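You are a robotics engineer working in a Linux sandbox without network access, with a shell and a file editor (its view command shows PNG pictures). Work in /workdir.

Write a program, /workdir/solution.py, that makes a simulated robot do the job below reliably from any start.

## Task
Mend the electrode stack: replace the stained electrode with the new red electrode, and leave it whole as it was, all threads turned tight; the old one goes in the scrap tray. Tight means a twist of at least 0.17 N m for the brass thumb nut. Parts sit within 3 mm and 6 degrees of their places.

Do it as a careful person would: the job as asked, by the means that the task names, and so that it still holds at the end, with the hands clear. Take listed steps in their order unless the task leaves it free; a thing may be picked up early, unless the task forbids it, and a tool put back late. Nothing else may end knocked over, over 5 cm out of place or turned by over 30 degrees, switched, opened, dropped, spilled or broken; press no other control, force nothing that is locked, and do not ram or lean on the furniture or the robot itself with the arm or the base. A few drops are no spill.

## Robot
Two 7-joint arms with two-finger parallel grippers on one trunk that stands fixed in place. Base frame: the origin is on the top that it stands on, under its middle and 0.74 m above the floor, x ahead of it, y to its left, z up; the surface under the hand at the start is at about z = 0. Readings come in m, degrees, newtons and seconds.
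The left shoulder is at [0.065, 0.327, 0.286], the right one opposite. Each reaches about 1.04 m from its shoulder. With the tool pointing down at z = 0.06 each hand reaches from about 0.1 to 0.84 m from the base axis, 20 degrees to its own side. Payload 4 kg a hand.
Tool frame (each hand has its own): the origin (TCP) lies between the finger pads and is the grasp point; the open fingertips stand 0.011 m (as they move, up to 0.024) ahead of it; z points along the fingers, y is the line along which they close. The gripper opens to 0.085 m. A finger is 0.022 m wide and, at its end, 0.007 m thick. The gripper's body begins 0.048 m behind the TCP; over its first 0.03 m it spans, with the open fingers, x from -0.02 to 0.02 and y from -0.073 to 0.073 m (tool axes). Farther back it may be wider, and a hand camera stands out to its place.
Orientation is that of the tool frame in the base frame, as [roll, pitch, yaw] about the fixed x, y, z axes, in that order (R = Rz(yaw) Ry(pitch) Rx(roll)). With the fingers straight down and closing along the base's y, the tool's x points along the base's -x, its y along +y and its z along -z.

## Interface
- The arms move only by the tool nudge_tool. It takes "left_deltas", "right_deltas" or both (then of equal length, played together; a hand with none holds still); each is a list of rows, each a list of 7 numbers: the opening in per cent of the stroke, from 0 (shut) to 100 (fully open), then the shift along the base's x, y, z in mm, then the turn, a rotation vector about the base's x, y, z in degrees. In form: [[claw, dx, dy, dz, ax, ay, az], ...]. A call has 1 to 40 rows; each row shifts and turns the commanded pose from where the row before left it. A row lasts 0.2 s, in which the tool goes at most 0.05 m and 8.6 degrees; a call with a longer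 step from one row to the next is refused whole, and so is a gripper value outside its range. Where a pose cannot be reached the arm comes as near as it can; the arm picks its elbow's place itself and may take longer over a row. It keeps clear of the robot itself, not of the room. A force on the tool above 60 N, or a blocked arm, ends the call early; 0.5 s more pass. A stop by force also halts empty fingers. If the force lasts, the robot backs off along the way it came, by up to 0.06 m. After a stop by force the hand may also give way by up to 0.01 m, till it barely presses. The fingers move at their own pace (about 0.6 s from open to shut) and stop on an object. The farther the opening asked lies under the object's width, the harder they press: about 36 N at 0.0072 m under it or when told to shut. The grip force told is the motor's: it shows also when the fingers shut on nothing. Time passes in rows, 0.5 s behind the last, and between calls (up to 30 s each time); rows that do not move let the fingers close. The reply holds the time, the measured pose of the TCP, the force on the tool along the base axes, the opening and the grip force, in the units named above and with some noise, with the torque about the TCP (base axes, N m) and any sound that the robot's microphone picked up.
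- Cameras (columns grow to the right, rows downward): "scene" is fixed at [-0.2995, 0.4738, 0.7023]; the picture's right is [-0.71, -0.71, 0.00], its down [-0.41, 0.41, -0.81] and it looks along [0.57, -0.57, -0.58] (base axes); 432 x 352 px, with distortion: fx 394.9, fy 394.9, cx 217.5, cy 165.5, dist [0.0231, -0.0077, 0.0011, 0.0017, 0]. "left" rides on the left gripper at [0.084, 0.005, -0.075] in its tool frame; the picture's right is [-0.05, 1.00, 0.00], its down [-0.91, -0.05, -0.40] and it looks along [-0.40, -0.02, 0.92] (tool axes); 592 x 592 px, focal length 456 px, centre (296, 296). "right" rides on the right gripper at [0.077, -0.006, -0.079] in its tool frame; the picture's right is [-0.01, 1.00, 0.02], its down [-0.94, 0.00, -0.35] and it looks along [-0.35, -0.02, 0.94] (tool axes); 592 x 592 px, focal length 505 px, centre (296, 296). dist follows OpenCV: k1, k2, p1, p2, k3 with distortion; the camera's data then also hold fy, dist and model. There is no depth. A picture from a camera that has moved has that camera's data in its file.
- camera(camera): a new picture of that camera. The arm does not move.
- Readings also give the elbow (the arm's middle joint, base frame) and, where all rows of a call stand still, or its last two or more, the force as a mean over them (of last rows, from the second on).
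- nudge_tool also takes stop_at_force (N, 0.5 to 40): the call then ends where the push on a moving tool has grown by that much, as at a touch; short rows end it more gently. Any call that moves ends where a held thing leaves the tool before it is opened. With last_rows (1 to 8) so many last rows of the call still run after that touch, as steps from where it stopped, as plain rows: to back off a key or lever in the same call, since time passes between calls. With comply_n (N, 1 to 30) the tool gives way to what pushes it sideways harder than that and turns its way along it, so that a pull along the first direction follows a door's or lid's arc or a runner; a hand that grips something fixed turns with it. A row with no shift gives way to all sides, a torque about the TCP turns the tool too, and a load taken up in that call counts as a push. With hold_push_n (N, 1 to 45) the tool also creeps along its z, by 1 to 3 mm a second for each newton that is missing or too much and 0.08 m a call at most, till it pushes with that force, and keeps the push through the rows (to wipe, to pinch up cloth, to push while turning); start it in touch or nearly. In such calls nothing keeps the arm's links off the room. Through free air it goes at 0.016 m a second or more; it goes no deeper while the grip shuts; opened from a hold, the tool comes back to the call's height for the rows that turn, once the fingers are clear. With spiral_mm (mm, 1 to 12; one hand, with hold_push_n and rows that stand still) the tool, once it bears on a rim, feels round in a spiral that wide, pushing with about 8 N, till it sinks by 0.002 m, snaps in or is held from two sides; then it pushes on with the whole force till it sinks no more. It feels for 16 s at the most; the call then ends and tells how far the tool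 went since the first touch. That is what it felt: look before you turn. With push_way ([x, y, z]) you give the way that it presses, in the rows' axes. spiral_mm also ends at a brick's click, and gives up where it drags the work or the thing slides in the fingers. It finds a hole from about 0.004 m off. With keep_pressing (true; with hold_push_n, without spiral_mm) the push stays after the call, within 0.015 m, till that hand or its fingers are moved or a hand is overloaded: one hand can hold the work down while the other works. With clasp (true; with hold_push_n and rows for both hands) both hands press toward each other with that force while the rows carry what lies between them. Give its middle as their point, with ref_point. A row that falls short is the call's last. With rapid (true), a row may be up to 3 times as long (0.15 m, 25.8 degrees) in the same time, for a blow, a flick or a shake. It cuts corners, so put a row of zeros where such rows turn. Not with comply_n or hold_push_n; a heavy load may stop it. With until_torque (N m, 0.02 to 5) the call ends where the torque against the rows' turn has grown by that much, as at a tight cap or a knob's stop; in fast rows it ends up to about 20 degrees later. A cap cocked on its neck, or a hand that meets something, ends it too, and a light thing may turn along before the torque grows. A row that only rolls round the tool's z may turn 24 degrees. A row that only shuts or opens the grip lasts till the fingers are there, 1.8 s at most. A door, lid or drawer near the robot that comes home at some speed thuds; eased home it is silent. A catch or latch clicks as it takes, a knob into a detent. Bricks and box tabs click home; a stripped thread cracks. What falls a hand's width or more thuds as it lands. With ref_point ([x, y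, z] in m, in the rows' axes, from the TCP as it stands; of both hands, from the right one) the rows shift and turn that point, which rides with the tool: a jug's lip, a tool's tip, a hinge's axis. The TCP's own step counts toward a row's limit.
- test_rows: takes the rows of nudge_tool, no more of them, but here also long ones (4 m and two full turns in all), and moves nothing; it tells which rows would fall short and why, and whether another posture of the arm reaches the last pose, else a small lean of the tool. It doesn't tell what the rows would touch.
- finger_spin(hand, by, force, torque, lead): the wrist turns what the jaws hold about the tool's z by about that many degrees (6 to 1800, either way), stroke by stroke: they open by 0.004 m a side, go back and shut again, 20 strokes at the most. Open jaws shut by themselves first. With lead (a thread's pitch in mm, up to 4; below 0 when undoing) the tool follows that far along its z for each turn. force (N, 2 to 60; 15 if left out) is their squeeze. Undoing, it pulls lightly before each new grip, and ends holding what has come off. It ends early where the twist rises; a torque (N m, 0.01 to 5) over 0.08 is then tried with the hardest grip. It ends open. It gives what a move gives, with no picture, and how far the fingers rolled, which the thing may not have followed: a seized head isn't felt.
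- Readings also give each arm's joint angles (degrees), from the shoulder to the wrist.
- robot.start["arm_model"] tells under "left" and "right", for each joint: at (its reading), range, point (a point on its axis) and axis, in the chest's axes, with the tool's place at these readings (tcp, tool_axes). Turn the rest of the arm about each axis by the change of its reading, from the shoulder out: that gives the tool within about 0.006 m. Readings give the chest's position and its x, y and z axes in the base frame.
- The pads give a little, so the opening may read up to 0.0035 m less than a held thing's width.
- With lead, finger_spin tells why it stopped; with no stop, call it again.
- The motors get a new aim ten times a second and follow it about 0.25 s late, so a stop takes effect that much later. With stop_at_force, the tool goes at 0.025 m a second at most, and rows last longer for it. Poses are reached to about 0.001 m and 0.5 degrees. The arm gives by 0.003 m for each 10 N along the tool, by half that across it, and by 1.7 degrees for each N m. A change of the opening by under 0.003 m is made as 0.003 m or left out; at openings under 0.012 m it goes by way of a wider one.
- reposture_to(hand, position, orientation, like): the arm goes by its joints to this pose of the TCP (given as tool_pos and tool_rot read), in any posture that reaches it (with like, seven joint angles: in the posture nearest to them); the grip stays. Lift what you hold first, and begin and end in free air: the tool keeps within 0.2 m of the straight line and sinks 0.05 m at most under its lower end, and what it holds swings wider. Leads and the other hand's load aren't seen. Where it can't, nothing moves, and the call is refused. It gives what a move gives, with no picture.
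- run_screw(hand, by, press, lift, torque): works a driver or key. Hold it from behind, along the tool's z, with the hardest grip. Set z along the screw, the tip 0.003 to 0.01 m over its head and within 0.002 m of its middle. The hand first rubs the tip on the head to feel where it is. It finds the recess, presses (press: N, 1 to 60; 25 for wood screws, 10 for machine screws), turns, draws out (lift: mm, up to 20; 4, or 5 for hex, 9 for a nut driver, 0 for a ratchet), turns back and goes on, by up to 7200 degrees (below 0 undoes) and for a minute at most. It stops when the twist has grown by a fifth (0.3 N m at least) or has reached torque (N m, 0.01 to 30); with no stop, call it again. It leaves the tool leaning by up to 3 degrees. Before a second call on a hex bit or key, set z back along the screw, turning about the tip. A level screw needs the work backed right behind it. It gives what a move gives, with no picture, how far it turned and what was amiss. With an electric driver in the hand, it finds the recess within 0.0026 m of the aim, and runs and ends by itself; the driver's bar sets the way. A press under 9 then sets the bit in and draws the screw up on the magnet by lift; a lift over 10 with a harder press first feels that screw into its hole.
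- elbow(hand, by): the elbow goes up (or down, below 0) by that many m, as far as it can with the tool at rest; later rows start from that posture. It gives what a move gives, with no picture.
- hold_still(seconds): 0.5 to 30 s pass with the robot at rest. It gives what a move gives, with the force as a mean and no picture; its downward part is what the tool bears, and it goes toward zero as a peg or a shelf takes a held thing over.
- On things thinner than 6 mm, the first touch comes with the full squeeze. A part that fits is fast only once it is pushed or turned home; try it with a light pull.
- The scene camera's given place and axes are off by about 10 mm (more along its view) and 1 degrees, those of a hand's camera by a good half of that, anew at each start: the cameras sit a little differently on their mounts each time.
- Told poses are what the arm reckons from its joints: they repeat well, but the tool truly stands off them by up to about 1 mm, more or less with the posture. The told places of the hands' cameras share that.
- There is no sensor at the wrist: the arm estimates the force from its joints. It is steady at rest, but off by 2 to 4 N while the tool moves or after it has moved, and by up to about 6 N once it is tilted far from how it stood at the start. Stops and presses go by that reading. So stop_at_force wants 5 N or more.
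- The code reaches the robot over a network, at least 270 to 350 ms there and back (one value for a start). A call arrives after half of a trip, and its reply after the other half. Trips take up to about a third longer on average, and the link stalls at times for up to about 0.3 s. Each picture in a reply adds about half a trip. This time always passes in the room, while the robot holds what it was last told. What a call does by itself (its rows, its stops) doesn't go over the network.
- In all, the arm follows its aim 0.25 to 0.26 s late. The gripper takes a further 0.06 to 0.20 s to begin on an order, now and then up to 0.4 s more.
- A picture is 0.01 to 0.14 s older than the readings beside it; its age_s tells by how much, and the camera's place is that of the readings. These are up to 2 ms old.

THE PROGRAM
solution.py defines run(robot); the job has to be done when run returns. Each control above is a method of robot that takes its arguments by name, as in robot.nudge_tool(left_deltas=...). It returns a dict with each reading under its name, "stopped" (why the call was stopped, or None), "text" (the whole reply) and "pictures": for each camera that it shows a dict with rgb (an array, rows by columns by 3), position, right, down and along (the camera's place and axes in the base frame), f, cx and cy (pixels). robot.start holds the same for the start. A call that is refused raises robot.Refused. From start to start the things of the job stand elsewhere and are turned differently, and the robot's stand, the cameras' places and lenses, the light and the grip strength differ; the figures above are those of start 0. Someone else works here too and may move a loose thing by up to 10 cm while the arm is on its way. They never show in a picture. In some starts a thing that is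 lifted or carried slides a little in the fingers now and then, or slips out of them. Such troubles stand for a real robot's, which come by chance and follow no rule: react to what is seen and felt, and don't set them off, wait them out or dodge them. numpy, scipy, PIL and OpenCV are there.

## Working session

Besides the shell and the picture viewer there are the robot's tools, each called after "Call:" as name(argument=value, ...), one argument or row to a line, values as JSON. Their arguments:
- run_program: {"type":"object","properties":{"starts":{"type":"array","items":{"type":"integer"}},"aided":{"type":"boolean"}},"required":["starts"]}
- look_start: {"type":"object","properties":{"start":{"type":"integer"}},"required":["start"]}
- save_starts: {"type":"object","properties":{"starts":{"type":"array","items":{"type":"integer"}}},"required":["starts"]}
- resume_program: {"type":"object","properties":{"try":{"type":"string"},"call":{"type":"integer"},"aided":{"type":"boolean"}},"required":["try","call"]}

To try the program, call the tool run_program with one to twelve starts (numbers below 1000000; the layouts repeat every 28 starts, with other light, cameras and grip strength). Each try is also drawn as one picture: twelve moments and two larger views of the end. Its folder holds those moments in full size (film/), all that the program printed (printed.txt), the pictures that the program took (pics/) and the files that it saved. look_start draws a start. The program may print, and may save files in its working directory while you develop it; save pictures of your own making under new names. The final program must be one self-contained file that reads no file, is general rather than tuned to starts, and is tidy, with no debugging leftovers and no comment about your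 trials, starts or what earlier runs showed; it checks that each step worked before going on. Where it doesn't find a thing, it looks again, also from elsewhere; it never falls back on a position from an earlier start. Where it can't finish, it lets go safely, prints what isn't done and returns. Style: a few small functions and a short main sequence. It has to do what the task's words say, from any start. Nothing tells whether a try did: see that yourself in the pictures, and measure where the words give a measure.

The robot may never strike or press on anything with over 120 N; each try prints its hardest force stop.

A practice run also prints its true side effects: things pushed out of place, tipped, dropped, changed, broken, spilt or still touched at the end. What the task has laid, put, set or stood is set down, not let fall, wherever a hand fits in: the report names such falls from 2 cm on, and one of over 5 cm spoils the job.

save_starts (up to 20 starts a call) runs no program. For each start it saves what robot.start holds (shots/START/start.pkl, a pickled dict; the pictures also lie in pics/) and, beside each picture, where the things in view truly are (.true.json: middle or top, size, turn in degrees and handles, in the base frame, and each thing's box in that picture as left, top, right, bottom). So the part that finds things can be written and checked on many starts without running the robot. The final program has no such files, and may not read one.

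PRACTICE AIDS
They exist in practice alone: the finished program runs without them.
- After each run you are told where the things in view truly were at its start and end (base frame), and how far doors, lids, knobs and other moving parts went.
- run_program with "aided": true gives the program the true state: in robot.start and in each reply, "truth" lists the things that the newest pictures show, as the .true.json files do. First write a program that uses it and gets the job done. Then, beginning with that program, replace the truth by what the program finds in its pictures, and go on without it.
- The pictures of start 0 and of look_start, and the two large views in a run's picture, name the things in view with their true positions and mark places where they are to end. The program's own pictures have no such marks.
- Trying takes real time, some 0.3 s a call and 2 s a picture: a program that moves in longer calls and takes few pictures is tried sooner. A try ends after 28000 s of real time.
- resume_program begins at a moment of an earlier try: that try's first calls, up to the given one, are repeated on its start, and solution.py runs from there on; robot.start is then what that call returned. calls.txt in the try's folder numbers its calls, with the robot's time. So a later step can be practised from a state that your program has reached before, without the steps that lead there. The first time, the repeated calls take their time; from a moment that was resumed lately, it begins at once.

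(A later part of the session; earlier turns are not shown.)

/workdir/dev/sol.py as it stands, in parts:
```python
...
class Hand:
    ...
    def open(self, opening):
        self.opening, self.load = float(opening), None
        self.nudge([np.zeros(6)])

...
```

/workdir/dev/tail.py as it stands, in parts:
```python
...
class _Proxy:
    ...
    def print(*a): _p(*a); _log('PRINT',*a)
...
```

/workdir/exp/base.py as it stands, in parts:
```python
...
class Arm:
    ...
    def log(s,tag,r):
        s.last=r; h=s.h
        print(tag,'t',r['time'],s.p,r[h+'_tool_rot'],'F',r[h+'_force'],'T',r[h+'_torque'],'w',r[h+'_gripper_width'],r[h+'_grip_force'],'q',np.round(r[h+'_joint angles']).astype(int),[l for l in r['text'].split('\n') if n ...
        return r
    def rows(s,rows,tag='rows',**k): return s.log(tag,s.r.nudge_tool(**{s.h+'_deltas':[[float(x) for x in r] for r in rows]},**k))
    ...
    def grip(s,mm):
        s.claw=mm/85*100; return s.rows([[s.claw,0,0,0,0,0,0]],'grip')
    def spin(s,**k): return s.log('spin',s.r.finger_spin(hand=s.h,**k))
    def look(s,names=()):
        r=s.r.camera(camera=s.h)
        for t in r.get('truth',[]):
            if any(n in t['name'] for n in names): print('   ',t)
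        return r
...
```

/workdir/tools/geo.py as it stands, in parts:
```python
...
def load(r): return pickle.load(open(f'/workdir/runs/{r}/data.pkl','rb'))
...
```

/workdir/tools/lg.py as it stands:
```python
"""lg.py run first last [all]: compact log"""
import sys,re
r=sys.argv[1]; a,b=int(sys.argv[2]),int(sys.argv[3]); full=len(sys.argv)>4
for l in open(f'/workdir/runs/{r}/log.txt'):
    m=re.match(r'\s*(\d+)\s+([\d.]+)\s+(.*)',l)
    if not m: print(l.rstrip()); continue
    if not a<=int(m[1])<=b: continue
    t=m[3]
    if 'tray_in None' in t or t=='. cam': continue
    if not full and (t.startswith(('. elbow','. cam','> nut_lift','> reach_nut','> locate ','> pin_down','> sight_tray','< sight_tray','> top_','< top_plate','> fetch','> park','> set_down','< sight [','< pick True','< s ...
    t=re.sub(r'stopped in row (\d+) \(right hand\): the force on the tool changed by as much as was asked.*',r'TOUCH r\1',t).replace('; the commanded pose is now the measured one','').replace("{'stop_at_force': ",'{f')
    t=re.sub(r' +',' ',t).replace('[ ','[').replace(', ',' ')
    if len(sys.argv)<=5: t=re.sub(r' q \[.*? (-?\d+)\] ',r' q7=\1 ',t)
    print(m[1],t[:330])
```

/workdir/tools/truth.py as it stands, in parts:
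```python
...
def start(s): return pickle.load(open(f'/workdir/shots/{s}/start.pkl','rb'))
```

```bash
cd /workdir; python tools/lg.py 018_start20 44 140 all | grep -v "nut_lift <\|reach_nut" | cut -c1-260 | grep "finge\|nut_lift\|TRUE\|f6"
```

```text
50 < nut_lift 0.0019
52 . nudge 4 {f6} [0.3179 0.1055 0.1532] [179.9 0.1 95.0] F [1.9 -0.2 0.9] w 0.04 q7=21 e0.62
53 . finge 0 {'by': -1800 'lead': -1.0} [0.3183 0.1055 0.1567] [179.2 0.0 -94.8] F [0.5 0.3 0.2] w 0.0356 q7=170 e0.55 fingers rolled: -890.0 strokes: 6
57 . cam TRUE brass thumb nut [0.318 0.106 0.135] y115.0 t0 z[0.127 0.143];
57 < nut_lift 0.0045
60 . nudge 4 {f6} [0.3183 0.1046 0.156 ] [179.9 0.0 94.8] F [0.8 -0.4 -0.3] w 0.0408 q7=23 e0.62
61 . finge 0 {'by': -1800 'lead': -1.0} [0.3181 0.1061 0.1591] [179.7 0.1 -94.9] F [0.9 0.3 0.6] w 0.0352 q7=170 e0.56 fingers rolled: -890.0 strokes: 6
65 . cam TRUE brass thumb nut [0.318 0.106 0.137] y-79.0 t0 z[0.129 0.145];
65 < nut_lift 0.0068
67 . nudge 4 {f6} [0.3189 0.1054 0.1582] [-179.9 -0.2 95.3] F [0.9 0.4 1.1] w 0.0404 q7=24 e0.62
68 . finge 0 {'by': -1800 'lead': -1.0} [0.318 0.1066 0.1589] [180.0 0.1 84.3] F [0.4 -0.1 0.0] w 0.0352 q7=14 e0.62 fingers rolled: -345.0 strokes: 7
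72 < nut_lift 0.0066
76 . nudge 5 {f6} [0.3177 0.1041 0.1566] [179.8 0.2 95.4] F [1.0 -0.2 1.2] w 0.0404 q7=23 e0.62
77 . finge 0 {'by': -1800 'lead': -1.0} [0.3179 0.106 0.1576] [179.6 -0.2 83.8] F [0.8 0.4 0.4] w 0.0356 q7=13 e0.63 fingers rolled: -345.0 strokes: 8
81 < nut_lift 0.0067
83 . nudge 4 {f6} [0.3181 0.1055 0.1589] [179.6 0.0 95.0] F [0.9 -0.2 0.3] w 0.0404 q7=23 e0.63
84 . finge 0 {'by': -1800 'lead': -1.0} [0.318 0.1052 0.1594] [179.7 -0.8 83.8] F [0.7 -0.5 0.5] w 0.0356 q7=13 e0.63 fingers rolled: -345.0 strokes: 8
88 < nut_lift 0.0066
90 . nudge 4 {f6} [0.3181 0.1052 0.1581] [179.9 0.2 95.2] F [0.4 0.1 0.3] w 0.0404 q7=23 e0.62
91 . finge 0 {'by': -1800 'lead': -1.0} [0.3176 0.105 0.1579] [179.3 0.0 83.8] F [0.1 -0.4 -0.9] w 0.0356 q7=13 e0.63 fingers rolled: -345.0 strokes: 8
95 < nut_lift 0.0064
97 . nudge 4 {f6} [0.3189 0.1048 0.1581] [-179.7 -0.3 94.8] F [1.0 -0.4 -0.4] w 0.0404 q7=23 e0.62
98 . finge 0 {'by': -1800 'lead': -1.0} [0.318 0.1058 0.1588] [-179.9 -0.5 84.1] F [0.6 1.1 -0.3] w 0.0356 q7=14 e0.63 fingers rolled: -345.0 strokes: 8
102 < nut_lift 0.0067
104 . nudge 4 {f6} [0.3185 0.1046 0.158 ] [-179.9 0.2 95.5] F [1.6 -0.5 -0.6] w 0.0404 q7=23 e0.62
105 . finge 0 {'by': -1800 'lead': -1.0} [0.3179 0.1046 0.1588] [179.7 0.5 83.8] F [0.3 -0.8 0.6] w 0.0356 q7=13 e0.63 fingers rolled: -345.0 strokes: 8
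109 < nut_lift 0.0061
112 . nudge 5 {f6} [0.3187 0.1053 0.1572] [-179.9 0.1 94.9] F [0.4 -0.3 1.0] w 0.0404 q7=23 e0.62
113 . finge 0 {'by': -1800 'lead': -1.0} [0.3181 0.1063 0.1581] [179.7 0.2 83.4] F [0.2 -0.8 0.0] w 0.0356 q7=13 e0.62 fingers rolled: -345.0 strokes: 8
117 < nut_lift 0.0065
119 . nudge 5 {f6} [0.319 0.1052 0.1584] [-179.5 0.2 95.2] F [0.4 -0.8 0.7] w 0.0404 q7=24 e0.62
120 . finge 0 {'by': -1800 'lead': -1.0} [0.318 0.1058 0.1587] [179.9 0.4 83.8] F [2.0 0.0 -0.4] w 0.0356 q7=13 e0.62 fingers rolled: -345.0 strokes: 7
124 < nut_lift 0.0066
126 . nudge 5 {f6} [0.3191 0.1054 0.1581] [180.0 -0.3 95.3] F [0.4 0.0 0.7] w 0.0404 q7=23 e0.62
127 . finge 0 {'by': -1800 'lead': -1.0} [0.3182 0.1059 0.1587] [179.9 0.1 83.4] F [1.3 -0.1 0.3] w 0.0356 q7=13 e0.63 fingers rolled: -345.0 strokes: 7
131 < nut_lift 0.0068
133 . nudge 4 {f6} [0.318 0.1056 0.1585] [-180.0 0.1 95.3] F [0.1 0.2 0.2] w 0.0404 q7=23 e0.62
134 . finge 0 {'by': -1800 'lead': -1.0} [0.3182 0.1064 0.1593] [179.9 0.4 83.7] F [0.6 0.2 0.9] w 0.0356 q7=13 e0.62 fingers rolled: -345.0 strokes: 8
```

```bash
cd /workdir && python tools/lg.py 018_start14 44 300 | cut -c1-200 | grep -v "finge\|TOUCH" | head -120
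```

```text
44 < touch 0.1171
44 < measure_stack 
44 > take_stock []
44 < tray_in [[0.1807 -0.1578 0.0213] 119.7449]
44 < sight None
44 < take_stock <red electrode [0.1089 -0.0132 0.0124] -57.1>
44 > remove_nut [0.1501 0.0638 0.1311]
44 > unscrew <thumb nut [0.1501 0.0638 0.1311] -55.7> [0.1501 0.0638 0.1311]
50 < nut_lift 0.0004
57 < nut_lift 0.0028
62 < free_spot [[0.084 0.116 0.0115] -55.7198]
69 < remove_nut <thumb nut [0.084 0.116 0.0115] -55.7>
69 > remove_nut [0.1916 0.0029 0.1311]
69 > unscrew <thumb nut [0.1916 0.0029 0.1311] -55.7> [0.1916 0.0029 0.1311]
75 < nut_lift 0.0005
82 < nut_lift 0.0032
87 < free_spot [[0.292 -0.028 0.0115] -55.7198]
94 < remove_nut <thumb nut [0.292 -0.028 0.0115] -55.7>
97 < top_colour grey
97 > remove_plate <clamp bar None 0.0>
97 > lift_off <clamp bar None 0.0>
102 < free_spot [[0.276 -0.108 0.0088] -55.7198]
112 < top_colour blue
112 > remove_plate <blue electrode None 0.0>
112 > lift_off <blue electrode None 0.0>
117 < free_spot [[0.372 -0.092 0.0124] -55.7198]
127 < top_colour purple
127 > remove_plate <purple electrode None 0.0>
127 > lift_off <purple electrode None 0.0>
132 < free_spot [[0.356 -0.364 0.0124] -55.7198]
142 < top_colour yellow
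142 > remove_plate <yellow electrode None 0.0>
142 > lift_off <yellow electrode None 0.0>
147 < free_spot [[0.324 -0.444 0.0124] -55.7198]
157 < top_colour brown
157 > scrap <stained electrode None 0.0>
157 > locate_tray
160 < tray_in [[0.1813 -0.1577 0.0213] 119.7449]
160 > lift_off <stained electrode None 0.0>
166 > lay_in_tray <stained electrode None 0.0>
166 < pose_in_tray P([0.1836 -0.1544 0.0266] -60.3 [-8.2 5.7 0. ])
173 > is_in_tray <stained electrode [0.1813 -0.1577 0.0124] -60.3>
178 < pin_down True <stained electrode [0.1832 -0.1535 0.0159] -57.2>
178 > locate_tray
181 < tray_in [[0.1816 -0.1577 0.0213] 119.7449]
181 < is_in_tray True
181 > install <red electrode [0.1089 -0.0132 0.0124] -57.1>
181 > pick <red electrode [0.1089 -0.0132 0.0124] -57.1>
186 < pin_down True <red electrode [0.1089 -0.0122 0.0131] -57.0>
186 < choose_grip G(180 -12 0 -0.015 0.016)
190 < near_hole -0.0008
192 < near_hole -0.0009
194 < free_spot [[0.324 -0.204 0.0124] -325.7198]
201 > pick <red electrode [0.324 -0.204 0.0124] -325.7>
206 < pin_down True <red electrode [0.3239 -0.2035 0.0128] 34.8>
206 < choose_grip G(180 0 0 0 0.016)
212 < near_hole -0.0003
214 < near_hole -0.0003
216 > thread_on <red electrode [0.3239 -0.2035 0.0128] 34.8> [0.1709 0.0333 0.1311] 0.0588
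223 < thread_on True
227 < top_colour red
227 > install <yellow electrode [0.324 -0.444 0.0124] -55.7>
227 > pick <yellow electrode [0.324 -0.444 0.0124] -55.7>
232 < pin_down True <yellow electrode [0.3249 -0.4458 0.0125] -55.4>
232 < choose_grip G(0 0 0 0 0.016)
235 . nudge 5 [0.3243 -0.4452 0.1185] [-179.9 0.3 124.5] F [2.6 -0.5 2.8] w 0.0449 q7=176 e0.68 right hand out of reach approached as far as the arm can: row 4 (row 4: joint 1 7 at its end (1 is at th
236 < near_hole 0.0002
237 . nudge 24 {f6} [0.3253 -0.4436 0.1117] [-179.5 0.5 124.5] F [2.0 -2.0 3.2] w 0.0449 q7=176 e0.68 right hand out of reach approached as far as the arm can: row 3 (row 3: joint 1 7 at its end (1 is
238 . nudge 3 [0.3257 -0.4421 0.1058] [-179.1 0.8 124.0] F [0.8 -2.9 1.4] w 0.0449 q7=176 e0.68 right hand out of reach approached as far as the arm can: row 1 (row 1: joint 1 7 at its end (1 is at th
238 < pick False
238 > pick <yellow electrode [0.3249 -0.4458 0.0125] -55.4>
243 < pin_down True <yellow electrode [0.325 -0.4458 0.0123] -55.4>
243 < choose_grip G(0 0 0 0 0.016)
246 . nudge 5 [0.3245 -0.4445 0.1185] [-179.5 0.1 124.4] F [1.1 -1.6 1.7] w 0.0449 q7=175 e0.68 right hand out of reach approached as far as the arm can: row 4 (row 4: joint 1 7 at its end (1 is at th
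247 . nudge 2 [0.3256 -0.4429 0.1115] [-179.5 0.1 124.4] F [0.6 -1.0 2.6] w 0.0449 q7=176 e0.68 right hand out of reach approached as far as the arm can: row 1 (row 1: joint 1 7 at its end (1 is at th
248 . nudge 2 [0.3251 -0.4422 0.1078] [-179.0 0.3 124.4] F [-0.2 -1.5 1.0] w 0.0449 q7=176 e0.68 right hand out of reach approached as far as the arm can: row 1 (row 1: joint 1 7 at its end (1 is at t
249 < near_hole 0.0000
250 . nudge 22 {f6} [0.3261 -0.4414 0.1014] [-178.6 0.5 123.9] F [0.2 -0.9 2.1] w 0.0449 q7=176 e0.67 right hand out of reach approached as far as the arm can: row 3 (row 3: joint 1 7 at its end (1 is
251 . nudge 3 [0.3263 -0.4406 0.0995] [-178.6 0.5 123.9] F [0.8 -1.6 3.1] w 0.0449 q7=176 e0.67 right hand out of reach approached as far as the arm can: row 1 (row 1: joint 1 7 at its end (1 is at th
251 < pick False
251 > pick <yellow electrode [0.325 -0.4458 0.0123] -55.4>
256 < pin_down True <yellow electrode [0.3251 -0.4459 0.0122] -55.4>
256 < choose_grip G(0 0 0 0 0.016)
259 . nudge 5 [0.325 -0.4452 0.1171] [-179.7 0.6 124.6] F [1.2 -1.1 2.4] w 0.0449 q7=175 e0.68 right hand out of reach approached as far as the arm can: row 4 (row 4: joint 1 7 at its end (1 is at the
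260 < near_hole 0.0001
261 . nudge 24 {f6} [0.326 -0.4431 0.111 ] [-179.2 0.8 124.5] F [-0.2 -2.2 2.6] w 0.0449 q7=175 e0.68 right hand out of reach approached as far as the arm can: row 3 (row 3: joint 1 7 at its end (1 is
262 . nudge 3 [0.3266 -0.4419 0.105 ] [-179.0 0.4 124.5] F [3.9 -1.7 1.8] w 0.0449 q7=176 e0.68 right hand out of reach approached as far as the arm can: row 1 (row 1: joint 1 7 at its end (1 is at th
262 < pick False
262 > pick <yellow electrode [0.3251 -0.4459 0.0122] -55.4>
267 < pin_down True <yellow electrode [0.3249 -0.4462 0.012 ] -55.4>
267 < choose_grip G(0 0 0 0 0.016)
270 . nudge 5 [0.3252 -0.4457 0.1199] [-179.9 0.1 124.5] F [-0.6 -1.6 1.2] w 0.0449 q7=176 e0.68 right hand out of reach approached as far as the arm can: row 4 (row 4: joint 1 7 at its end (1 is at t
271 < near_hole -0.0003
272 . nudge 25 {f6} [0.3249 -0.444 0.1135] [-179.5 0.4 124.1] F [0.4 -2.5 2.5] w 0.0449 q7=176 e0.68 right hand out of reach approached as far as the arm can: row 3 (row 3: joint 1 7 at its end (1 is 
273 . nudge 4 [0.3254 -0.4429 0.11 ] [-179.5 0.4 124.1] F [1.3 -2.0 2.6] w 0.0449 q7=176 e0.68 right hand out of reach approached as far as the arm can: row 1 (row 1: joint 1 7 at its end (1 is at the
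273 < pick False
273 > pick <yellow electrode [0.3249 -0.4462 0.012 ] -55.4>
278 < pin_down True <yellow electrode [0.3249 -0.4458 0.0122] -55.4>
278 < choose_grip G(0 0 0 0 0.016)
281 . nudge 5 [0.325 -0.4451 0.1193] [-179.9 0.0 124.3] F [1.4 -2.9 3.1] w 0.0449 q7=176 e0.68 right hand out of reach approached as far as the arm can: row 4 (row 4: joint 1 7 at its end (1 is at the
282 < near_hole 0.0001
283 . nudge 25 {f6} [0.3253 -0.4437 0.1128] [-179.5 0.2 124.3] F [1.1 -3.3 1.9] w 0.0449 q7=176 e0.68 right hand out of reach approached as far as the arm can: row 3 (row 3: joint 1 7 at its end (1 is
284 . nudge 4 [0.326 -0.4431 0.1097] [-179.1 0.5 124.4] F [1.2 -3.8 3.5] w 0.0449 q7=176 e0.68 right hand out of reach approached as far as the arm can: row 1 (row 1: joint 1 7 at its end (1 is at the
284 < pick False
284 > pick <yellow electrode [0.3249 -0.4458 0.0122] -55.4>
289 < pin_down True <yellow electrode [0.325 -0.4458 0.0127] -55.4>
289 < choose_grip G(0 0 0 0 0.016)
292 . nudge 5 [0.325 -0.4449 0.1199] [-180.0 0.0 124.7] F [2.0 -2.0 1.7] w 0.0449 q7=176 e0.68 right hand out of reach approached as far as the arm can: row 4 (row 4: joint 1 7 at its end (1 is at the
293 . nudge 2 [0.3255 -0.4437 0.1132] [-179.5 0.2 124.3] F [1.6 -2.7 0.1] w 0.0449 q7=176 e0.68 right hand out of reach approached as far as the arm can: row 1 (row 1: joint 1 7 at its end (1 is at th
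294 . nudge 2 [0.3255 -0.4427 0.1096] [-179.5 0.2 124.3] F [0.8 -0.7 2.6] w 0.0449 q7=176 e0.68 right hand out of reach approached as far as the arm can: row 1 (row 1: joint 1 7 at its end (1 is at th
295 < near_hole -0.0000
296 . nudge 22 {f6} [0.3258 -0.4411 0.103 ] [-179.0 0.4 124.3] F [2.3 -1.0 2.5] w 0.0449 q7=176 e0.67 right hand out of reach approached as far as the arm can: row 3 (row 3: joint 1 7 at its end (1 is
297 . nudge 3 [0.3262 -0.4408 0.101 ] [-178.6 0.7 124.3] F [3.3 -1.0 2.1] w 0.0449 q7=176 e0.67 right hand out of reach approached as far as the arm can: row 1 (row 1: joint 1 7 at its end (1 is at th
297 < pick False
297 ! fetch GiveUp('the yellow electrode could not be picked up')
297 ! install GiveUp('the yellow electrode could not be picked up')
297 PRINT Stopped: the yellow electrode could not be picked up. Not done: stack rebuilt with the red electrode; both nuts tight.
297 > stand_clear
299 PRINT calls 299 sim 786.9 cpu 6
```

View /workdir/runs/018_start14/film.png

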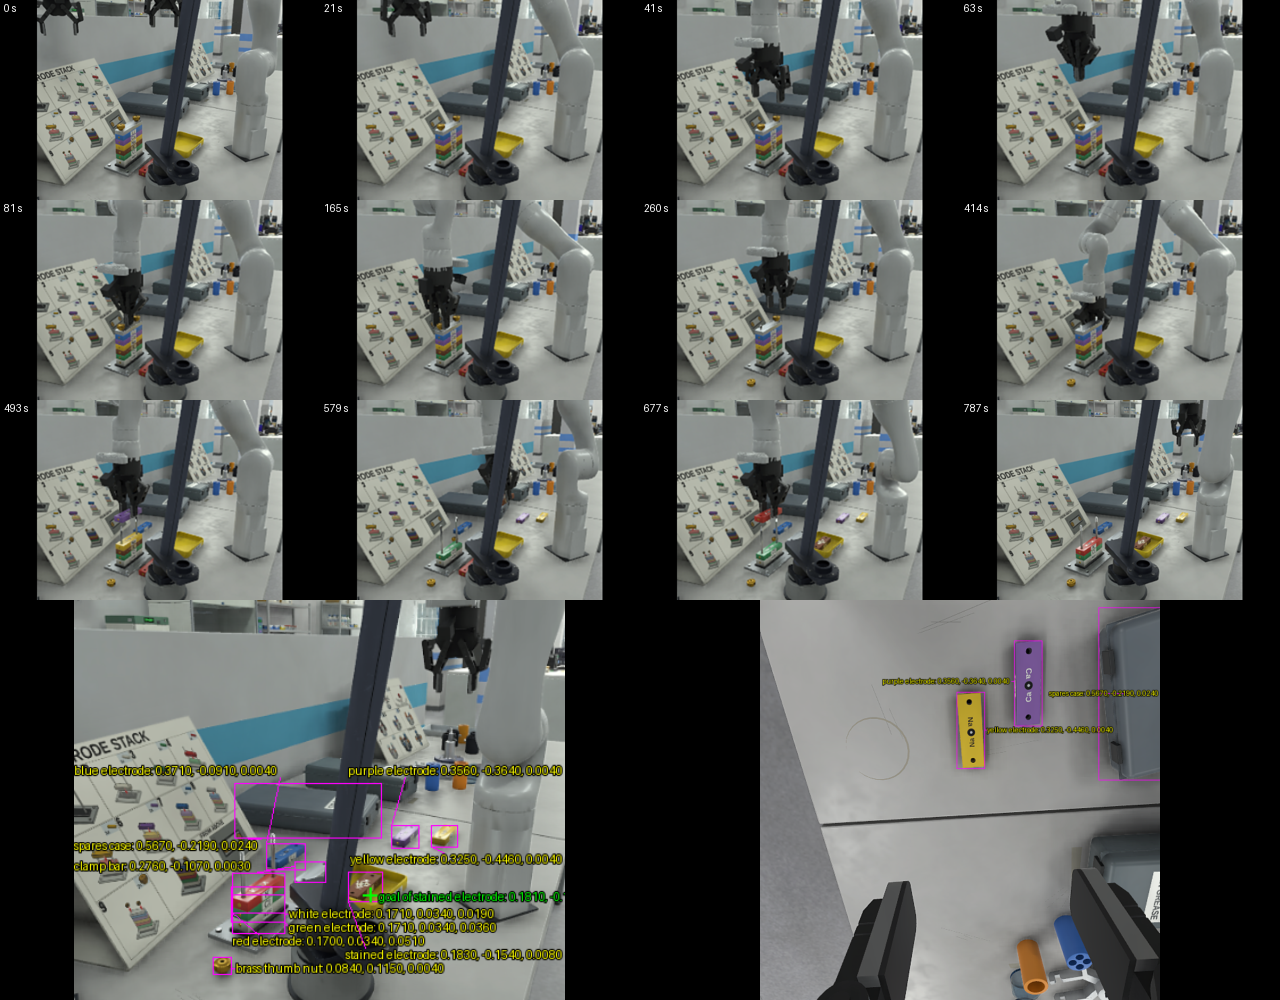

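```bash
cd /workdir && python tools/lg.py 018_start14 147 152 all q | cut -c1-330;  python tools/lg.py 018_start14 228 236 all q | cut -c1-330; grep -m1 "out of reach" runs/018_start14/log.txt | cut -c100-600; python - <<'E'
import pickle,glob
f=sorted(glob.glob('/workdir/shots/*/start.pkl'))[0]
s=pickle.load(open(f,'rb'))
m=s['arm_model']['right']
print(m)
E
grep -c "out of reach" runs/018_*/log.txt; cat exp/base.py | head -80
```

```text
147 . nudge 17 {f12} [0.1708 0.0342 0.1699] [-179.9 0.1 124.3] F [1.9 -0.5 -1.2] w 0.0292 q [34 31 -56 109 30 56 21] e0.65
147 > park <yellow electrode None 0.0>
147 < free_spot [[0.324 -0.444 0.0124] -55.7198]
147 > set_down <yellow electrode None 0.0> [0.324 -0.444 0.0124] -55.7198
148 . nudge 1 [0.1711 0.0343 0.1848] [-179.9 0.0 124.3] F [0.6 -1.7 0.4] w 0.0292 q [32 30 -58 108 29 59 22] e0.65
149 . nudge 15 [0.3233 -0.445 0.1838] [179.7 0.0 124.0] F [-0.3 -1.8 1.7] w 0.0292 q [-85 39 -92 123 44 66 95] e0.62
150 . nudge 4 [0.3243 -0.4426 0.0635] [179.9 0.0 124.5] F [0.9 -0.6 1.2] w 0.0292 q [-69 48 -69 133 66 49 78] e0.57
151 . nudge 25 {f6} [0.3244 -0.4454 0.0222] [179.9 0.1 124.4] F [1.9 -3.1 2.9] w 0.0292 q [-65 52 -61 135 77 46 70] e0.55 TOUCH r24
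152 . nudge 8 {f6} [0.3247 -0.4453 0.0221] [-179.8 0.1 124.4] F [2.7 -1.1 1.2] w 0.0292 q [-64 52 -61 135 76 46 70] e0.55 TOUCH r5
228 . nudge 2 [0.17 0.0336 0.2202] [179.8 0.0 124.4] F [1.9 -2.0 -0.5] w 0.0449 q [-82 -18 -143 105 -12 61 68] e0.69
229 . nudge 14 [0.3492 -0.3929 0.2199] [-179.7 -0.1 124.4] F [0.4 0.8 -0.5] w 0.0449 q [-141 -11 -117 118 -12 58 155] e0.70
230 . cam TRUE blue bucket insert [0.641 -0.656 0.035] y-6.0 t0 z[-0.003 0.074];
230 < sight [[0.3042 -0.4158 0.0124] [0.346 -0.4765 0.0124]]
231 . nudge 3 [0.2664 -0.4472 0.2197] [179.6 -0.1 124.5] F [2.5 -1.3 2.0] w 0.0449 q [-138 5 -109 126 5 56 151] e0.71
232 < sight [[0.3037 -0.4151 0.0124] [0.3455 -0.4758 0.0124]]
232 < pin_down True <yellow electrode [0.3249 -0.4458 0.0125] -55.4>
232 < choose_grip G(0 0 0 0 0.016)
233 . nudge 1 [0.2664 -0.4469 0.2196] [179.9 -0.1 124.5] F [2.2 -1.3 1.8] w 0.0449 q [-138 4 -109 126 5 56 151] e0.71
234 . nudge 2 [0.325 -0.4458 0.2192] [-179.8 0.0 124.5] F [-0.3 -2.3 0.5] w 0.0449 q [-147 -12 -110 119 -12 58 167] e0.70
235 . nudge 5 [0.3243 -0.4452 0.1185] [-179.9 0.3 124.5] F [2.6 -0.5 2.8] w 0.0449 q [-175 -20 -140 130 -21 37 176] e0.68 right hand out of reach approached as far as the arm can: row 4 (row 4: joint 1 7 at its end (1 is at the shoulder); short by 0.02 m and 0.0 degrees)
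236 . cam TRUE orange bucket insert [0.617 -0.738 0.035] y19.0 t0 z[-0.003 0.074];
236 < near_hole 0.0002
 q [-175  -20 -140  130  -21   37  176] e0.68 right hand out of reach, approached as far as the arm can: row 4 (row 4: joint 1, 7 at its end (1 is at the shoulder); short by 0.02 m and 0.0 degrees)
{'at': [16.61, 22.25, -22.13, 78.3, 8.34, 81.05, 141.43], 'range': [[-175.0, 175.0], [-126.0, 126.0], [-175.0, 175.0], [2.0, 145.0], [-175.0, 175.0], [-117.0, 117.0], [-175.0, 175.0]], 'point': [[0.06, -0.33, -0.1283], [0.0615, -0.3352, 0.0], [0.1397, -0.3185, 0.1948], [0.2122, -0.2907, 0.3904], [0.3694, -0.1574, 0.3588], [0.4511, -0.0921, 0.3423], [0.4511, -0.092, 0.1749]], 'axis': [[0.0, 0.0, 1.0], [-0.2859, 0.9582, 0.0], [-0.3628, -0.1083, -0.9256], [-0.5989, 0.788, 0.1426], [-0.7726, -0.6155, 0.1557], [-0.6231, 0.7821, -0.0007], [-0.0003, 0.0006, 1.0]], 'slides': [False, False, False, False, False, False, False], 'tcp': [0.4511, -0.0921, 0.0328], 'tool_axes': [[-1.0, 0.0004, -0.0003], [0.0004, 1.0, -0.0006], [0.0003, -0.0006, -1.0]]}
runs/018_start0/log.txt:0
runs/018_start1/log.txt:2
runs/018_start14/log.txt:22
runs/018_start15/log.txt:0
runs/018_start16/log.txt:0
runs/018_start17/log.txt:0
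runs/018_start20/log.txt:0
runs/018_start22/log.txt:0
runs/018_start8/log.txt:2
runs/018_start9/log.txt:0
import numpy as np, cv2, pickle
from scipy.spatial.transform import Rotation as Rot
np.set_printoptions(precision=4,suppress=True,linewidth=200)
DOWN=np.diag([-1.,1,-1])
def ori(yaw,pitch=0,roll=0): return Rot.from_euler('z',yaw,degrees=True).as_matrix()@Rot.from_euler('yx',[-pitch,roll],degrees=True).as_matrix()@DOWN
SKIP=('time','left_','right_','chest','left joints allow','right joints allow')
class Arm:
    def __init__(s,robot,h): s.r=robot; s.h=h; s.last=robot.start; s.claw=100
    @property
    def p(s): return np.array(s.last[s.h+'_tool_pos'])
    @property
    def R(s): return Rot.from_euler('xyz',s.last[s.h+'_tool_rot'],degrees=True).as_matrix()
    def log(s,tag,r):
        s.last=r; h=s.h
        print(tag,'t',r['time'],s.p,r[h+'_tool_rot'],'F',r[h+'_force'],'T',r[h+'_torque'],'w',r[h+'_gripper_width'],r[h+'_grip_force'],'q',np.round(r[h+'_joint angles']).astype(int),[l for l in r['text'].split('\n') if not l.startswith(SKIP)])
        return r
    def rows(s,rows,tag='rows',**k): return s.log(tag,s.r.nudge_tool(**{s.h+'_deltas':[[float(x) for x in r] for r in rows]},**k))
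    def go(s,p,R=None,step=35,**k):
        d=(np.array(p)-s.p)*1000; w=np.zeros(3) if R is None else Rot.from_matrix(R@s.R.T).as_rotvec(degrees=True)
        n=int(max(np.linalg.norm(d)/step,np.linalg.norm(w)/8))+1
        return s.rows([[s.claw,*(d/n),*(w/n)]]*n,'go',**k)
    def grip(s,mm):
        s.claw=mm/85*100; return s.rows([[s.claw,0,0,0,0,0,0]],'grip')
    def spin(s,**k): return s.log('spin',s.r.finger_spin(hand=s.h,**k))
    def look(s,names=()):
        r=s.r.camera(camera=s.h)
        for t in r.get('truth',[]):
            if any(n in t['name'] for n in names): print('   ',t)
        return r
    def tidy(s,p=None,yaw=None):
        p=s.p if p is None else np.array(p)
        R=s.R if yaw is None else ori(yaw)
        yaw=np.degrees(np.arctan2(-R[1,0],-R[0,0]))
        sg=1 if s.h=='right' else -1
        d=np.degrees(np.arctan2(p[1]+sg*0.33,p[0]-0.06))
        like=[sg*d,20,0,90,0,70,(180+sg*(yaw-d)+180)%360-180]
        return s.log('tidy',s.r.reposture_to(hand=s.h,position=[float(x) for x in p],orientation=[float(x) for x in Rot.from_matrix(R).as_euler('xyz',degrees=True)],like=[float(x) for x in like]))
    def unwrap(s,p,yaw,q7=0):
        sg=1 if s.h=='right' else -1
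        d=np.degrees(np.arctan2(p[1]+sg*0.33,p[0]-0.06))
        m=d-180+sg*q7; return m+(yaw-m+180)%360-180
    def to(s,p,yaw,step=35,**k):
        p=np.array(p,float); R0=s.R
        y0=s.unwrap(s.p,np.degrees(np.arctan2(-R0[1,0],-R0[0,0])),s.last[s.h+'_joint angles'][6]); y1=s.unwrap(p,yaw)
        d=(p-s.p)*1000
        n=int(max(np.linalg.norm(d)/step,abs(y1-y0)/8))+1
        Rs=[R0]+[ori(y0+(y1-y0)*(i+1)/n) for i in range(n)]
        rows=[[s.claw,*(d/n),*Rot.from_matrix(Rs[i+1]@Rs[i].T).as_rotvec(degrees=True)] for i in range(n)]
        for i in range(0,n,40):
            r=s.rows(rows[i:i+40],'to',**k)
            assert 'out of reach' not in r['text']
            if r['stopped']: break
        return r
    def fine(s,p,yaw,tol=0.0002):
        p=np.array(p); out=[]
        for i in range(10):
            e=p-s.p; w=Rot.from_matrix(ori(yaw)@s.R.T).as_rotvec(degrees=True)
            out.append('%.1f/%.1f'%(np.hypot(*e[:2])*1000,np.abs(w).max()))
            if np.hypot(*e[:2])<tol and np.abs(w).max()<0.25: break
            s.last=s.r.nudge_tool(**{s.h+'_deltas':[[float(x) for x in [s.claw,*(e*1000),*w]]]})
        print('FINE',*out)
```

```bash
cd /workdir && grep -h "finge" runs/018_*/log.txt | grep -- "-1800" | sed 's/.*\] w/w/; s/q \[.*\] e/e/' | awk '{$1="";$2="";$3="";print}' | sort | uniq -c | sort -k4,4n; for r in runs/018_*; do echo $r $(grep "< nut_lift" $r/log.txt | awk '{print $5}' | head -7); done
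```

```text
      1    fingers rolled: -940.0 strokes: 6
      3    fingers rolled: -930.0 strokes: 6
      3    fingers rolled: -920.0 strokes: 6 stopped: it has come off its thread and is still held
      6    fingers rolled: -920.0 strokes: 6
      5    fingers rolled: -910.0 strokes: 6
      1    fingers rolled: -900.0 strokes: 6 stopped: it has come off its thread and is still held
      4    fingers rolled: -900.0 strokes: 6
      1    fingers rolled: -890.0 strokes: 6 stopped: it has come off its thread and is still held
      8    fingers rolled: -890.0 strokes: 6
      1    fingers rolled: -751.0 strokes: 6
      1    fingers rolled: -740.0 strokes: 5 stopped: it has come off its thread and is still held
      1    fingers rolled: -730.0 strokes: 5 stopped: it has come off its thread and is still held
      1    fingers rolled: -721.0 strokes: 6
      1    fingers rolled: -711.0 strokes: 6
      2    fingers rolled: -710.0 strokes: 5 stopped: it has come off its thread and is still held
      2    fingers rolled: -570.0 strokes: 4 stopped: it has come off its thread and is still held
      1    fingers rolled: -540.0 strokes: 4 stopped: it has come off its thread and is still held
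      1    fingers rolled: -421.0 strokes: 6 stopped: it has come off its thread and is still held
      1    fingers rolled: -380.0 strokes: 3 stopped: it has come off its thread and is still held
      1    fingers rolled: -370.0 strokes: 3 stopped: it has come off its thread and is still held
      3    fingers rolled: -345.0 strokes: 7
      7    fingers rolled: -345.0 strokes: 8
      2    fingers rolled: -210.0 strokes: 2 stopped: it has come off its thread and is still held
      1    fingers rolled: -170.0 strokes: 2 stopped: it has come off its thread and is still held
runs/018_start0 0.0008 0.0033 0.0057 0.0001 0.0025 0.0049 0.0069
runs/018_start1 0.0004 0.0027 0.0050 0.0009 0.0033 0.0048 0.0049
runs/018_start14 0.0004 0.0028 0.0005 0.0032
runs/018_start15 0.0000 0.0026 0.0054 0.0013 0.0044 0.0045 0.0050
runs/018_start16 0.0004 0.0028 0.0057 0.0014 0.0043 0.0055 0.0056
runs/018_start17 0.0016 0.0036 0.0014 0.0041 0.0051 0.0045 0.0024
runs/018_start20 0.0019 0.0045 0.0068 0.0066 0.0067 0.0066 0.0064
runs/018_start22 0.0016 0.0040 0.0002 0.0026 0.0048 0.0044 0.0048
runs/018_start8 -0.0003 0.0016 0.0045 0.0004 0.0021 0.0052 0.0077
runs/018_start9 0.0001 0.0028 -0.0003 0.0017 0.0051 0.0041 0.0041
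```

```bash
cd /workdir && grep "out of reach" runs/018_start1/log.txt runs/018_start8/log.txt | cut -c1-420; python - <<'E'
import re,glob,numpy as np
for f in sorted(glob.glob('/workdir/runs/018_*/log.txt')):
    q=[]
    for l in open(f):
        m=re.search(r' q \[(.*?)\] e([\d.]+)',l)
        if m: q.append([int(x) for x in m[1].split()]+[float(m[2])*100])
    q=np.array(q[3:]).astype(int); print(f[14:-8],q.min(0),q.max(0),'end',q[-1])
E
grep -h "finge" runs/018_start{0,1,8}/log.txt | cut -c1-330 | sed 's/F \[.*\] w/w/' | grep -v "8[0-9]0.0 str\|9[0-9]0.0 str\|10[0-9]0.0 str" | cut -c1-250
cat exp/base.py > solution.py; cat >> solution.py <<'E'
def run(robot):
    a=Arm(robot,'right'); a.claw=42
    N=('nut',)
    a.look(N)
    r=a.spin(by=-170,lead=-1); a.look(N)
    r=a.spin(by=-360,lead=-1); a.look(N)
    print(r['text'])
    a.grip(0); a.look(N)
    for i in range(4):
        a.rows([[0,0,0,1.5,0,0,0]]*2,stop_at_force=8); a.look(N)
E
```

```text
runs/018_start1/log.txt:  1    2.5 . nudge 10  [ 0.4479 -0.6048  0.4366] [-179.9, 0.0, 179.9] F [1.8, -0.3, -0.4] w 0.0851 q [ -19   25   32   53  -13  105 -135] e0.67 left hand out of reach, approached as far as the arm can: row 9 (row 9: joint 6 at its end (1 is at the shoulder); short by 0.008 m and 0.0 degrees)
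runs/018_start1/log.txt: 96  494.5    . nudge 6  [ 0.2634 -0.2301  0.3623] [-179.9, 0.2, -72.9] F [-0.1, -0.9, -3.0] w 0.0207 q [ -24   56 -140  106   37  118  175] e0.52 right hand out of reach, approached as far as the arm can: row 6 (row 6: joint 6, 7 at its end (1 is at the shoulder); short by 0.008 m and 0.0 degrees)
runs/018_start8/log.txt:287 1013.1      . nudge 4  [0.1184 0.2025 0.3698] [-179.8, 0.0, 104.4] F [-0.3, -0.2, -2.0] w 0.048 q [ 64  39 -49  50  29 101   4] e0.62 right hand out of reach, approached as far as the arm can: row 3 (row 3: the arm would meet the other arm; short by 0.029 m and 0.0 degrees)
runs/018_start8/log.txt:288 1014.2      . nudge 2  [0.1186 0.2024 0.3699] [-179.8, -0.1, 104.4] F [-0.4, -0.1, -2.0] w 0.048 q [ 64  39 -50  50  29 101   4] e0.62 right hand out of reach, approached as far as the arm can: row 1 (row 1: the arm would meet the other arm; short by 0.028 m and 0.0 degrees)
018_start0 [  -9   -7  -99   39  -57   21 -175   49] [106  61  82 136  52 107 175  71] end [50 17 -5 82  2 81 27 69]
018_start1 [-118  -71 -149   38  -64   22 -167   42] [ 63  70 -13 141  59 118 176  71] end [ -84   19 -127  111   15   82   40   69]
018_start14 [-176  -48 -154   38  -86   20 -136   53] [ 69  56  -5 139  77 115 176  71] end [-146    2 -124  103    3   78  146   71]
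018_start15 [ -11  -18 -126   28  -28   27 -176   48] [121  64  86 140  60 114 176  71] end [ 46  -2  -8 104   0  78  32  71]
018_start16 [ -23   -6 -108   38  -48   18 -175   52] [103  56  88 134  56 110 175  71] end [59 12 10 89 -2 80 28 70]
018_start17 [ -10  -17 -120   38  -26   12 -176   48] [104  62  61 137  61 115 176  71] end [ 49   7 -10  95   1  78  25  70]
018_start20 [  -9   -5  -66   39   -6   55 -130   55] [ 63  51  11  98  46 104 172  71] end [ 48  29 -22  65  11  88  16  65]
018_start22 [ -10  -20  -99   38  -46   17 -176   49] [ 99  61  81 138  58 104 175  71] end [44 12 -8 88  2 80 46 70]
018_start8 [ -34  -27 -111   27  -35   20 -175   52] [105  56  73 137  57 111 175  71] end [58 11  3 90  0 79 49 70]
018_start9 [ -25  -12 -121   35  -34   14 -176   49] [107  62  62 140  60 115 175  71] end [58  4  2 98  0 78 28 70]
 99  604.4   . finge 0 {'by': -1800, 'lead': -1.0} [0.3159 0.021  0.1606] [-180.0, 0.5, -88.0] w 0.0221 q [ 11  51 -77 100  52  73 171] e0.56 fingers rolled: -730.0 strokes: 5 stopped: it has come off its thread and is still held
353 1068.1  . finge 0 {'by': 360, 'lead': 1.0} [0.3268 0.0949 0.156 ] [-179.7, 0.0, -97.9] w 0.0346 q [  78   36   32   89  -21   60 -138] e0.62 fingers rolled: 360.0 strokes: 3
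380 1309.2  . finge 0 {'by': 1800, 'lead': 1.0, 'torque': 0.35} [0.3275 0.0959 0.1455] [179.7, 0.0, -107.0] w 0.0336 q [  97   58   80   90  -57   82 -119] e0.51 fingers rolled: 702.0 strokes: 8 stopped: the twist at the wrist rose to the torque aske
406 1369.0  . finge 0 {'by': 360, 'lead': 1.0} [0.3165 0.0211 0.1564] [179.5, 0.0, -98.1] w 0.0339 q [  91   36   58  103  -35   61 -118] e0.62 fingers rolled: 360.0 strokes: 3
433 1600.0  . finge 0 {'by': 1800, 'lead': 1.0, 'torque': 0.35} [0.3163 0.021  0.1491] [-180.0, 0.0, -29.7] w 0.0333 q [ 69  28  21 103 -12  51 -72] e0.66 fingers rolled: 343.0 strokes: 8 stopped: the twist at the wrist rose to the torque asked for
445 1626.0  . finge 0 {'by': 1800, 'lead': 1.0, 'torque': 0.35} [0.3266 0.0947 0.1491] [179.7, 0.3, 74.1] w 0.0339 q [56 35 -3 88  3 57 14] e0.63 fingers rolled: 2.0 strokes: 2 stopped: the twist at the wrist rose to the torque asked for
457 1673.5  . finge 0 {'by': 1800, 'lead': 1.0, 'torque': 0.35} [0.3164 0.0209 0.1495] [179.9, 0.2, -2.6] w 0.0339 q [ 64  28  15 103  -9  51 -47] e0.66 fingers rolled: 254.0 strokes: 5 stopped: the twist at the wrist rose to the torque asked for
 67  295.7   . finge 0 {'by': -1800, 'lead': -1.0} [ 0.2667 -0.1587  0.149 ] [179.8, 0.1, -72.9] w 0.0213 q [ -13   65 -108  130   59   87  168] e0.47 fingers rolled: -380.0 strokes: 3 stopped: it has come off its thread and is still held
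111  526.2   PRINT the clamp bar slipped out of the fingers
342  954.9  . finge 0 {'by': 360, 'lead': 1.0} [ 0.2665 -0.1592  0.1437] [179.7, 0.0, -92.7] w 0.0315 q [-84 -52 -77 130 -53  76 -59] e0.54 fingers rolled: 360.0 strokes: 3
362 1133.0  . finge 0 {'by': 1800, 'lead': 1.0, 'torque': 0.35} [ 0.2667 -0.1591  0.1374] [179.8, 0.1, -110.8] w 0.0315 q [-84 -52 -78 131 -54  74 -77] e0.54 fingers rolled: 911.0 strokes: 8 stopped: the twist at the wrist rose to the torque asked fo
386 1192.7  . finge 0 {'by': 360, 'lead': 1.0} [ 0.2641 -0.2302  0.1447] [180.0, 0.3, -92.1] w 0.0315 q [-92 -45 -74 136 -48  68 -46] e0.58 fingers rolled: 360.0 strokes: 3
412 1398.3  . finge 0 {'by': 1800, 'lead': 1.0, 'torque': 0.35} [ 0.2642 -0.2303  0.1387] [179.9, -0.1, 88.3] w 0.0315 q [-102  -13 -114  137  -20   39   91] e0.69 fingers rolled: 38.0 strokes: 2 stopped: the twist at the wrist rose to the torque ask
424 1442.1  . finge 0 {'by': 1800, 'lead': 1.0, 'torque': 0.35} [ 0.2668 -0.1596  0.1385] [-179.9, -0.1, -34.1] w 0.0315 q [-82 -40 -88 131 -47  60 -12] e0.61 fingers rolled: 300.0 strokes: 4 stopped: the twist at the wrist rose to the torque asked f
436 1470.4  . finge 0 {'by': 1800, 'lead': 1.0, 'torque': 0.35} [ 0.2646 -0.2299  0.1374] [180.0, -0.2, 60.8] w 0.0315 q [ -97  -17 -105  137  -26   41   72] e0.69 fingers rolled: 19.0 strokes: 2 stopped: the twist at the wrist rose to the torque ask
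 55  162.9   . finge 0 {'by': -1800, 'lead': -1.0} [0.2593 0.0731 0.1621] [-179.8, 0.0, -86.1] w 0.0378 q [ 25  47 -69  97  47  70 168] e0.57 fingers rolled: -711.0 strokes: 6
 87  436.1   . finge 0 {'by': -1800, 'lead': -1.0} [ 0.2803 -0.0067  0.1635] [179.5, 0.4, -76.0] w 0.0378 q [  8  52 -84 108  54  74 175] e0.55 fingers rolled: -721.0 strokes: 6
109  667.6   . finge 0 {'by': -1800, 'lead': -1.0} [ 0.2801 -0.0067  0.1755] [-179.9, 0.2, -76.8] w 0.024 q [  8  54 -89 107  56  79 172] e0.54 fingers rolled: -421.0 strokes: 6 stopped: it has come off its thread and is still held
358 1148.5  . finge 0 {'by': 360, 'lead': 1.0} [0.2596 0.0724 0.1684] [179.7, 0.2, -75.8] w 0.0371 q [  78   28   21   99  -12   56 -128] e0.66 fingers rolled: 360.0 strokes: 3
383 1346.4  . finge 0 {'by': 1800, 'lead': 1.0, 'torque': 0.35} [0.2593 0.0729 0.1609] [179.6, 0.1, 38.1] w 0.0365 q [ 66  28   4  98  -2  54 -24] e0.66 fingers rolled: 240.0 strokes: 4 stopped: the twist at the wrist rose to the torque asked for
407 1403.6  . finge 0 {'by': 360, 'lead': 1.0} [ 0.2802 -0.007   0.1667] [-179.9, -0.4, -75.8] w 0.0358 q [  72   22   22  110  -10   51 -121] e0.68 fingers rolled: 360.0 strokes: 3
434 1597.6  . finge 0 {'by': 1800, 'lead': 1.0, 'torque': 0.35} [ 0.2807 -0.0059  0.1602] [179.9, 0.2, 39.1] w 0.0358 q [ 71  22  20 110 -10  50  -7] e0.68 fingers rolled: 121.0 strokes: 3 stopped: the twist at the wrist rose to the torque asked for
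446 1623.6  . finge 0 {'by': 1800, 'lead': 1.0, 'torque': 0.35} [0.2596 0.0727 0.161 ] [180.0, -0.2, 99.9] w 0.0365 q [66 28  4 99 -3 53 39] e0.66 fingers rolled: 1.0 strokes: 2 stopped: the twist at the wrist rose to the torque asked for
458 1648.6  . finge 0 {'by': 1800, 'lead': 1.0, 'torque': 0.35} [ 0.2803 -0.0066  0.162 ] [-180.0, 0.1, 96.4] w 0.0371 q [ 60  21   6 110  -2  49  43] e0.68 fingers rolled: 2.0 strokes: 2 stopped: the twist at the wrist rose to the torque asked for
```

Call:
resume_program(
  try="runs/018_start20",
  call=76,
  aided=true,
)

```text
start 20: the program ran to its end; ended at 408 s after 15 calls; force stops 0; side effects: ion nut0 is still touched; picture: runs/019_start20/film.png
truly, at the start (base frame, m): white electrode middle [0.322, 0.066, 0.016], turned -85.0 degrees; green electrode middle [0.322, 0.066, 0.034], turned -85.0 degrees; red electrode middle [0.434, 0.068, 0.001], turned -93.0 degrees; yellow electrode middle [0.322, 0.066, 0.068], turned -85.0 degrees; purple electrode middle [0.322, 0.066, 0.085], turned -85.0 degrees; blue electrode middle [0.322, 0.066, 0.102], turned -85.0 degrees; clamp bar middle [0.322, 0.066, 0.116], turned -85.0 degrees; brass thumb nut middle [0.318, 0.106, 0.132], turned -56.0 degrees; brass thumb nut middle [0.325, 0.026, 0.132], turned 28.0 degrees; stained electrode middle [0.322, 0.066, 0.051], turned -85.0 degrees; scrap tray inside top [0.171, -0.115, -0.004], turned -50.0 degrees; leaflet middle [0.594, 0.025, 0.125], turned -80.0 degrees; scrap tray middle [0.171, -0.115, 0.005], turned -50.0 degrees
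truly, at the end (base frame, m): white electrode middle [0.322, 0.066, 0.016], turned -85.0 degrees; green electrode middle [0.322, 0.066, 0.034], turned -85.0 degrees; red electrode middle [0.434, 0.068, 0.001], turned -93.0 degrees; yellow electrode middle [0.322, 0.066, 0.068], turned -85.0 degrees; purple electrode middle [0.322, 0.066, 0.085], turned -85.0 degrees; blue electrode middle [0.322, 0.066, 0.102], turned -85.0 degrees; clamp bar middle [0.322, 0.066, 0.116], turned -85.0 degrees; brass thumb nut middle [0.318, 0.106, 0.149], turned -77.0 degrees; brass thumb nut middle [0.325, 0.026, 0.132], turned 28.0 degrees; stained electrode middle [0.322, 0.066, 0.051], turned -85.0 degrees; scrap tray inside top [0.171, -0.115, -0.004], turned -50.0 degrees; leaflet middle [0.594, 0.025, 0.125], turned -80.0 degrees; scrap tray middle [0.171, -0.115, 0.005], turned -50.0 degrees; service case middle [0.448, 0.512, 0.03], turned -113.0 degrees
2
right_grip_force: 0.1
right_joint angles: [26.7, 50.9, -63.4, 85.2, 46.4, 73.2, 171.0]
right_elbow: [0.3518, -0.1929, 0.556]
chest position: [0.0, 0.0001, 0.2859]
chest axes: [[1.0, 0.0, 0.0], [0.0, 1.0, 0.0], [0.0, 0.0, 1.0]]
fingers rolled: -360.0
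strokes: 4
grip t 400.5 [0.3181 0.1055 0.1583] [179.9, -0.3, -93.6] F [0.0, -0.3, -0.3] T [0.12, 0.2, -0.05] w 0.0236 72.7 q [ 27  51 -63  85  46  73 171] []
    {'name': 'brass thumb nut', 'centre': [0.318, 0.106, 0.137], 'size': [0.024, 0.024, 0.016], 'yaw': -77.0, 'tilt': 0, 'foot_top_z': [0.129, 0.145]}
    {'name': 'brass thumb nut', 'centre': [0.325, 0.026, 0.132], 'size': [0.024, 0.024, 0.016], 'yaw': 28.0, 'tilt': 0, 'foot_top_z': [0.124, 0.14]}
rows t 402.3 [0.3182 0.1052 0.1614] [179.9, -0.3, -93.6] F [0.7, 0.4, -0.3] T [-0.03, 0.01, -0.19] w 0.0236 73.0 q [ 27  51 -64  85  46  74 171] []
    {'name': 'brass thumb nut', 'centre': [0.318, 0.106, 0.14], 'size': [0.024, 0.024, 0.016], 'yaw': -77.0, 'tilt': 0, 'foot_top_z': [0.132, 0.148]}
    {'name': 'brass thumb nut', 'centre': [0.325, 0.026, 0.132], 'size': [0.024, 0.024, 0.016], 'yaw': 28.0, 'tilt': 0, 'foot_top_z': [0.124, 0.14]}
rows t 403.9 [0.3181 0.1052 0.1642] [179.9, -0.3, -93.6] F [0.7, -0.3, -0.9] T [0.15, 0.03, -0.23] w 0.0236 72.8 q [ 27  50 -64  85  46  74 171] []
    {'name': 'brass thumb nut', 'centre': [0.318, 0.106, 0.143], 'size': [0.024, 0.024, 0.016], 'yaw': -77.0, 'tilt': 0, 'foot_top_z': [0.135, 0.151]}
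    {'name': 'brass thumb nut', 'centre': [0.325, 0.026, 0.132], 'size': [0.024, 0.024, 0.016], 'yaw': 28.0, 'tilt': 0, 'foot_top_z': [0.124, 0.14]}
rows t 405.6 [0.3182 0.105  0.1674] [179.9, -0.3, -93.6] F [0.5, -0.7, -0.6] T [0.16, 0.04, -0.2] w 0.0236 72.9 q [ 27  50 -64  85  46  74 171] []
    {'name': 'brass thumb nut', 'centre': [0.318, 0.106, 0.146], 'size': [0.024, 0.024, 0.016], 'yaw': -77.0, 'tilt': 0, 'foot_top_z': [0.138, 0.154]}
    {'name': 'brass thumb nut', 'centre': [0.325, 0.026, 0.132], 'size': [0.024, 0.024, 0.016], 'yaw': 28.0, 'tilt': 0, 'foot_top_z': [0.124, 0.14]}
rows t 407.2 [0.3183 0.1054 0.1704] [179.9, -0.3, -93.6] F [0.9, -1.0, -1.1] T [0.28, 0.05, -0.03] w 0.0236 72.8 q [ 27  50 -64  84  46  75 172] []
    {'name': 'brass thumb nut', 'centre': [0.318, 0.106, 0.149], 'size': [0.024, 0.024, 0.016], 'yaw': -77.0, 'tilt': 0, 'foot_top_z': [0.141, 0.157]}
    {'name': 'brass thumb nut', 'centre': [0.325, 0.026, 0.132], 'size': [0.024, 0.024, 0.016], 'yaw': 28.0, 'tilt': 0, 'foot_top_z': [0.124, 0.14]}
```

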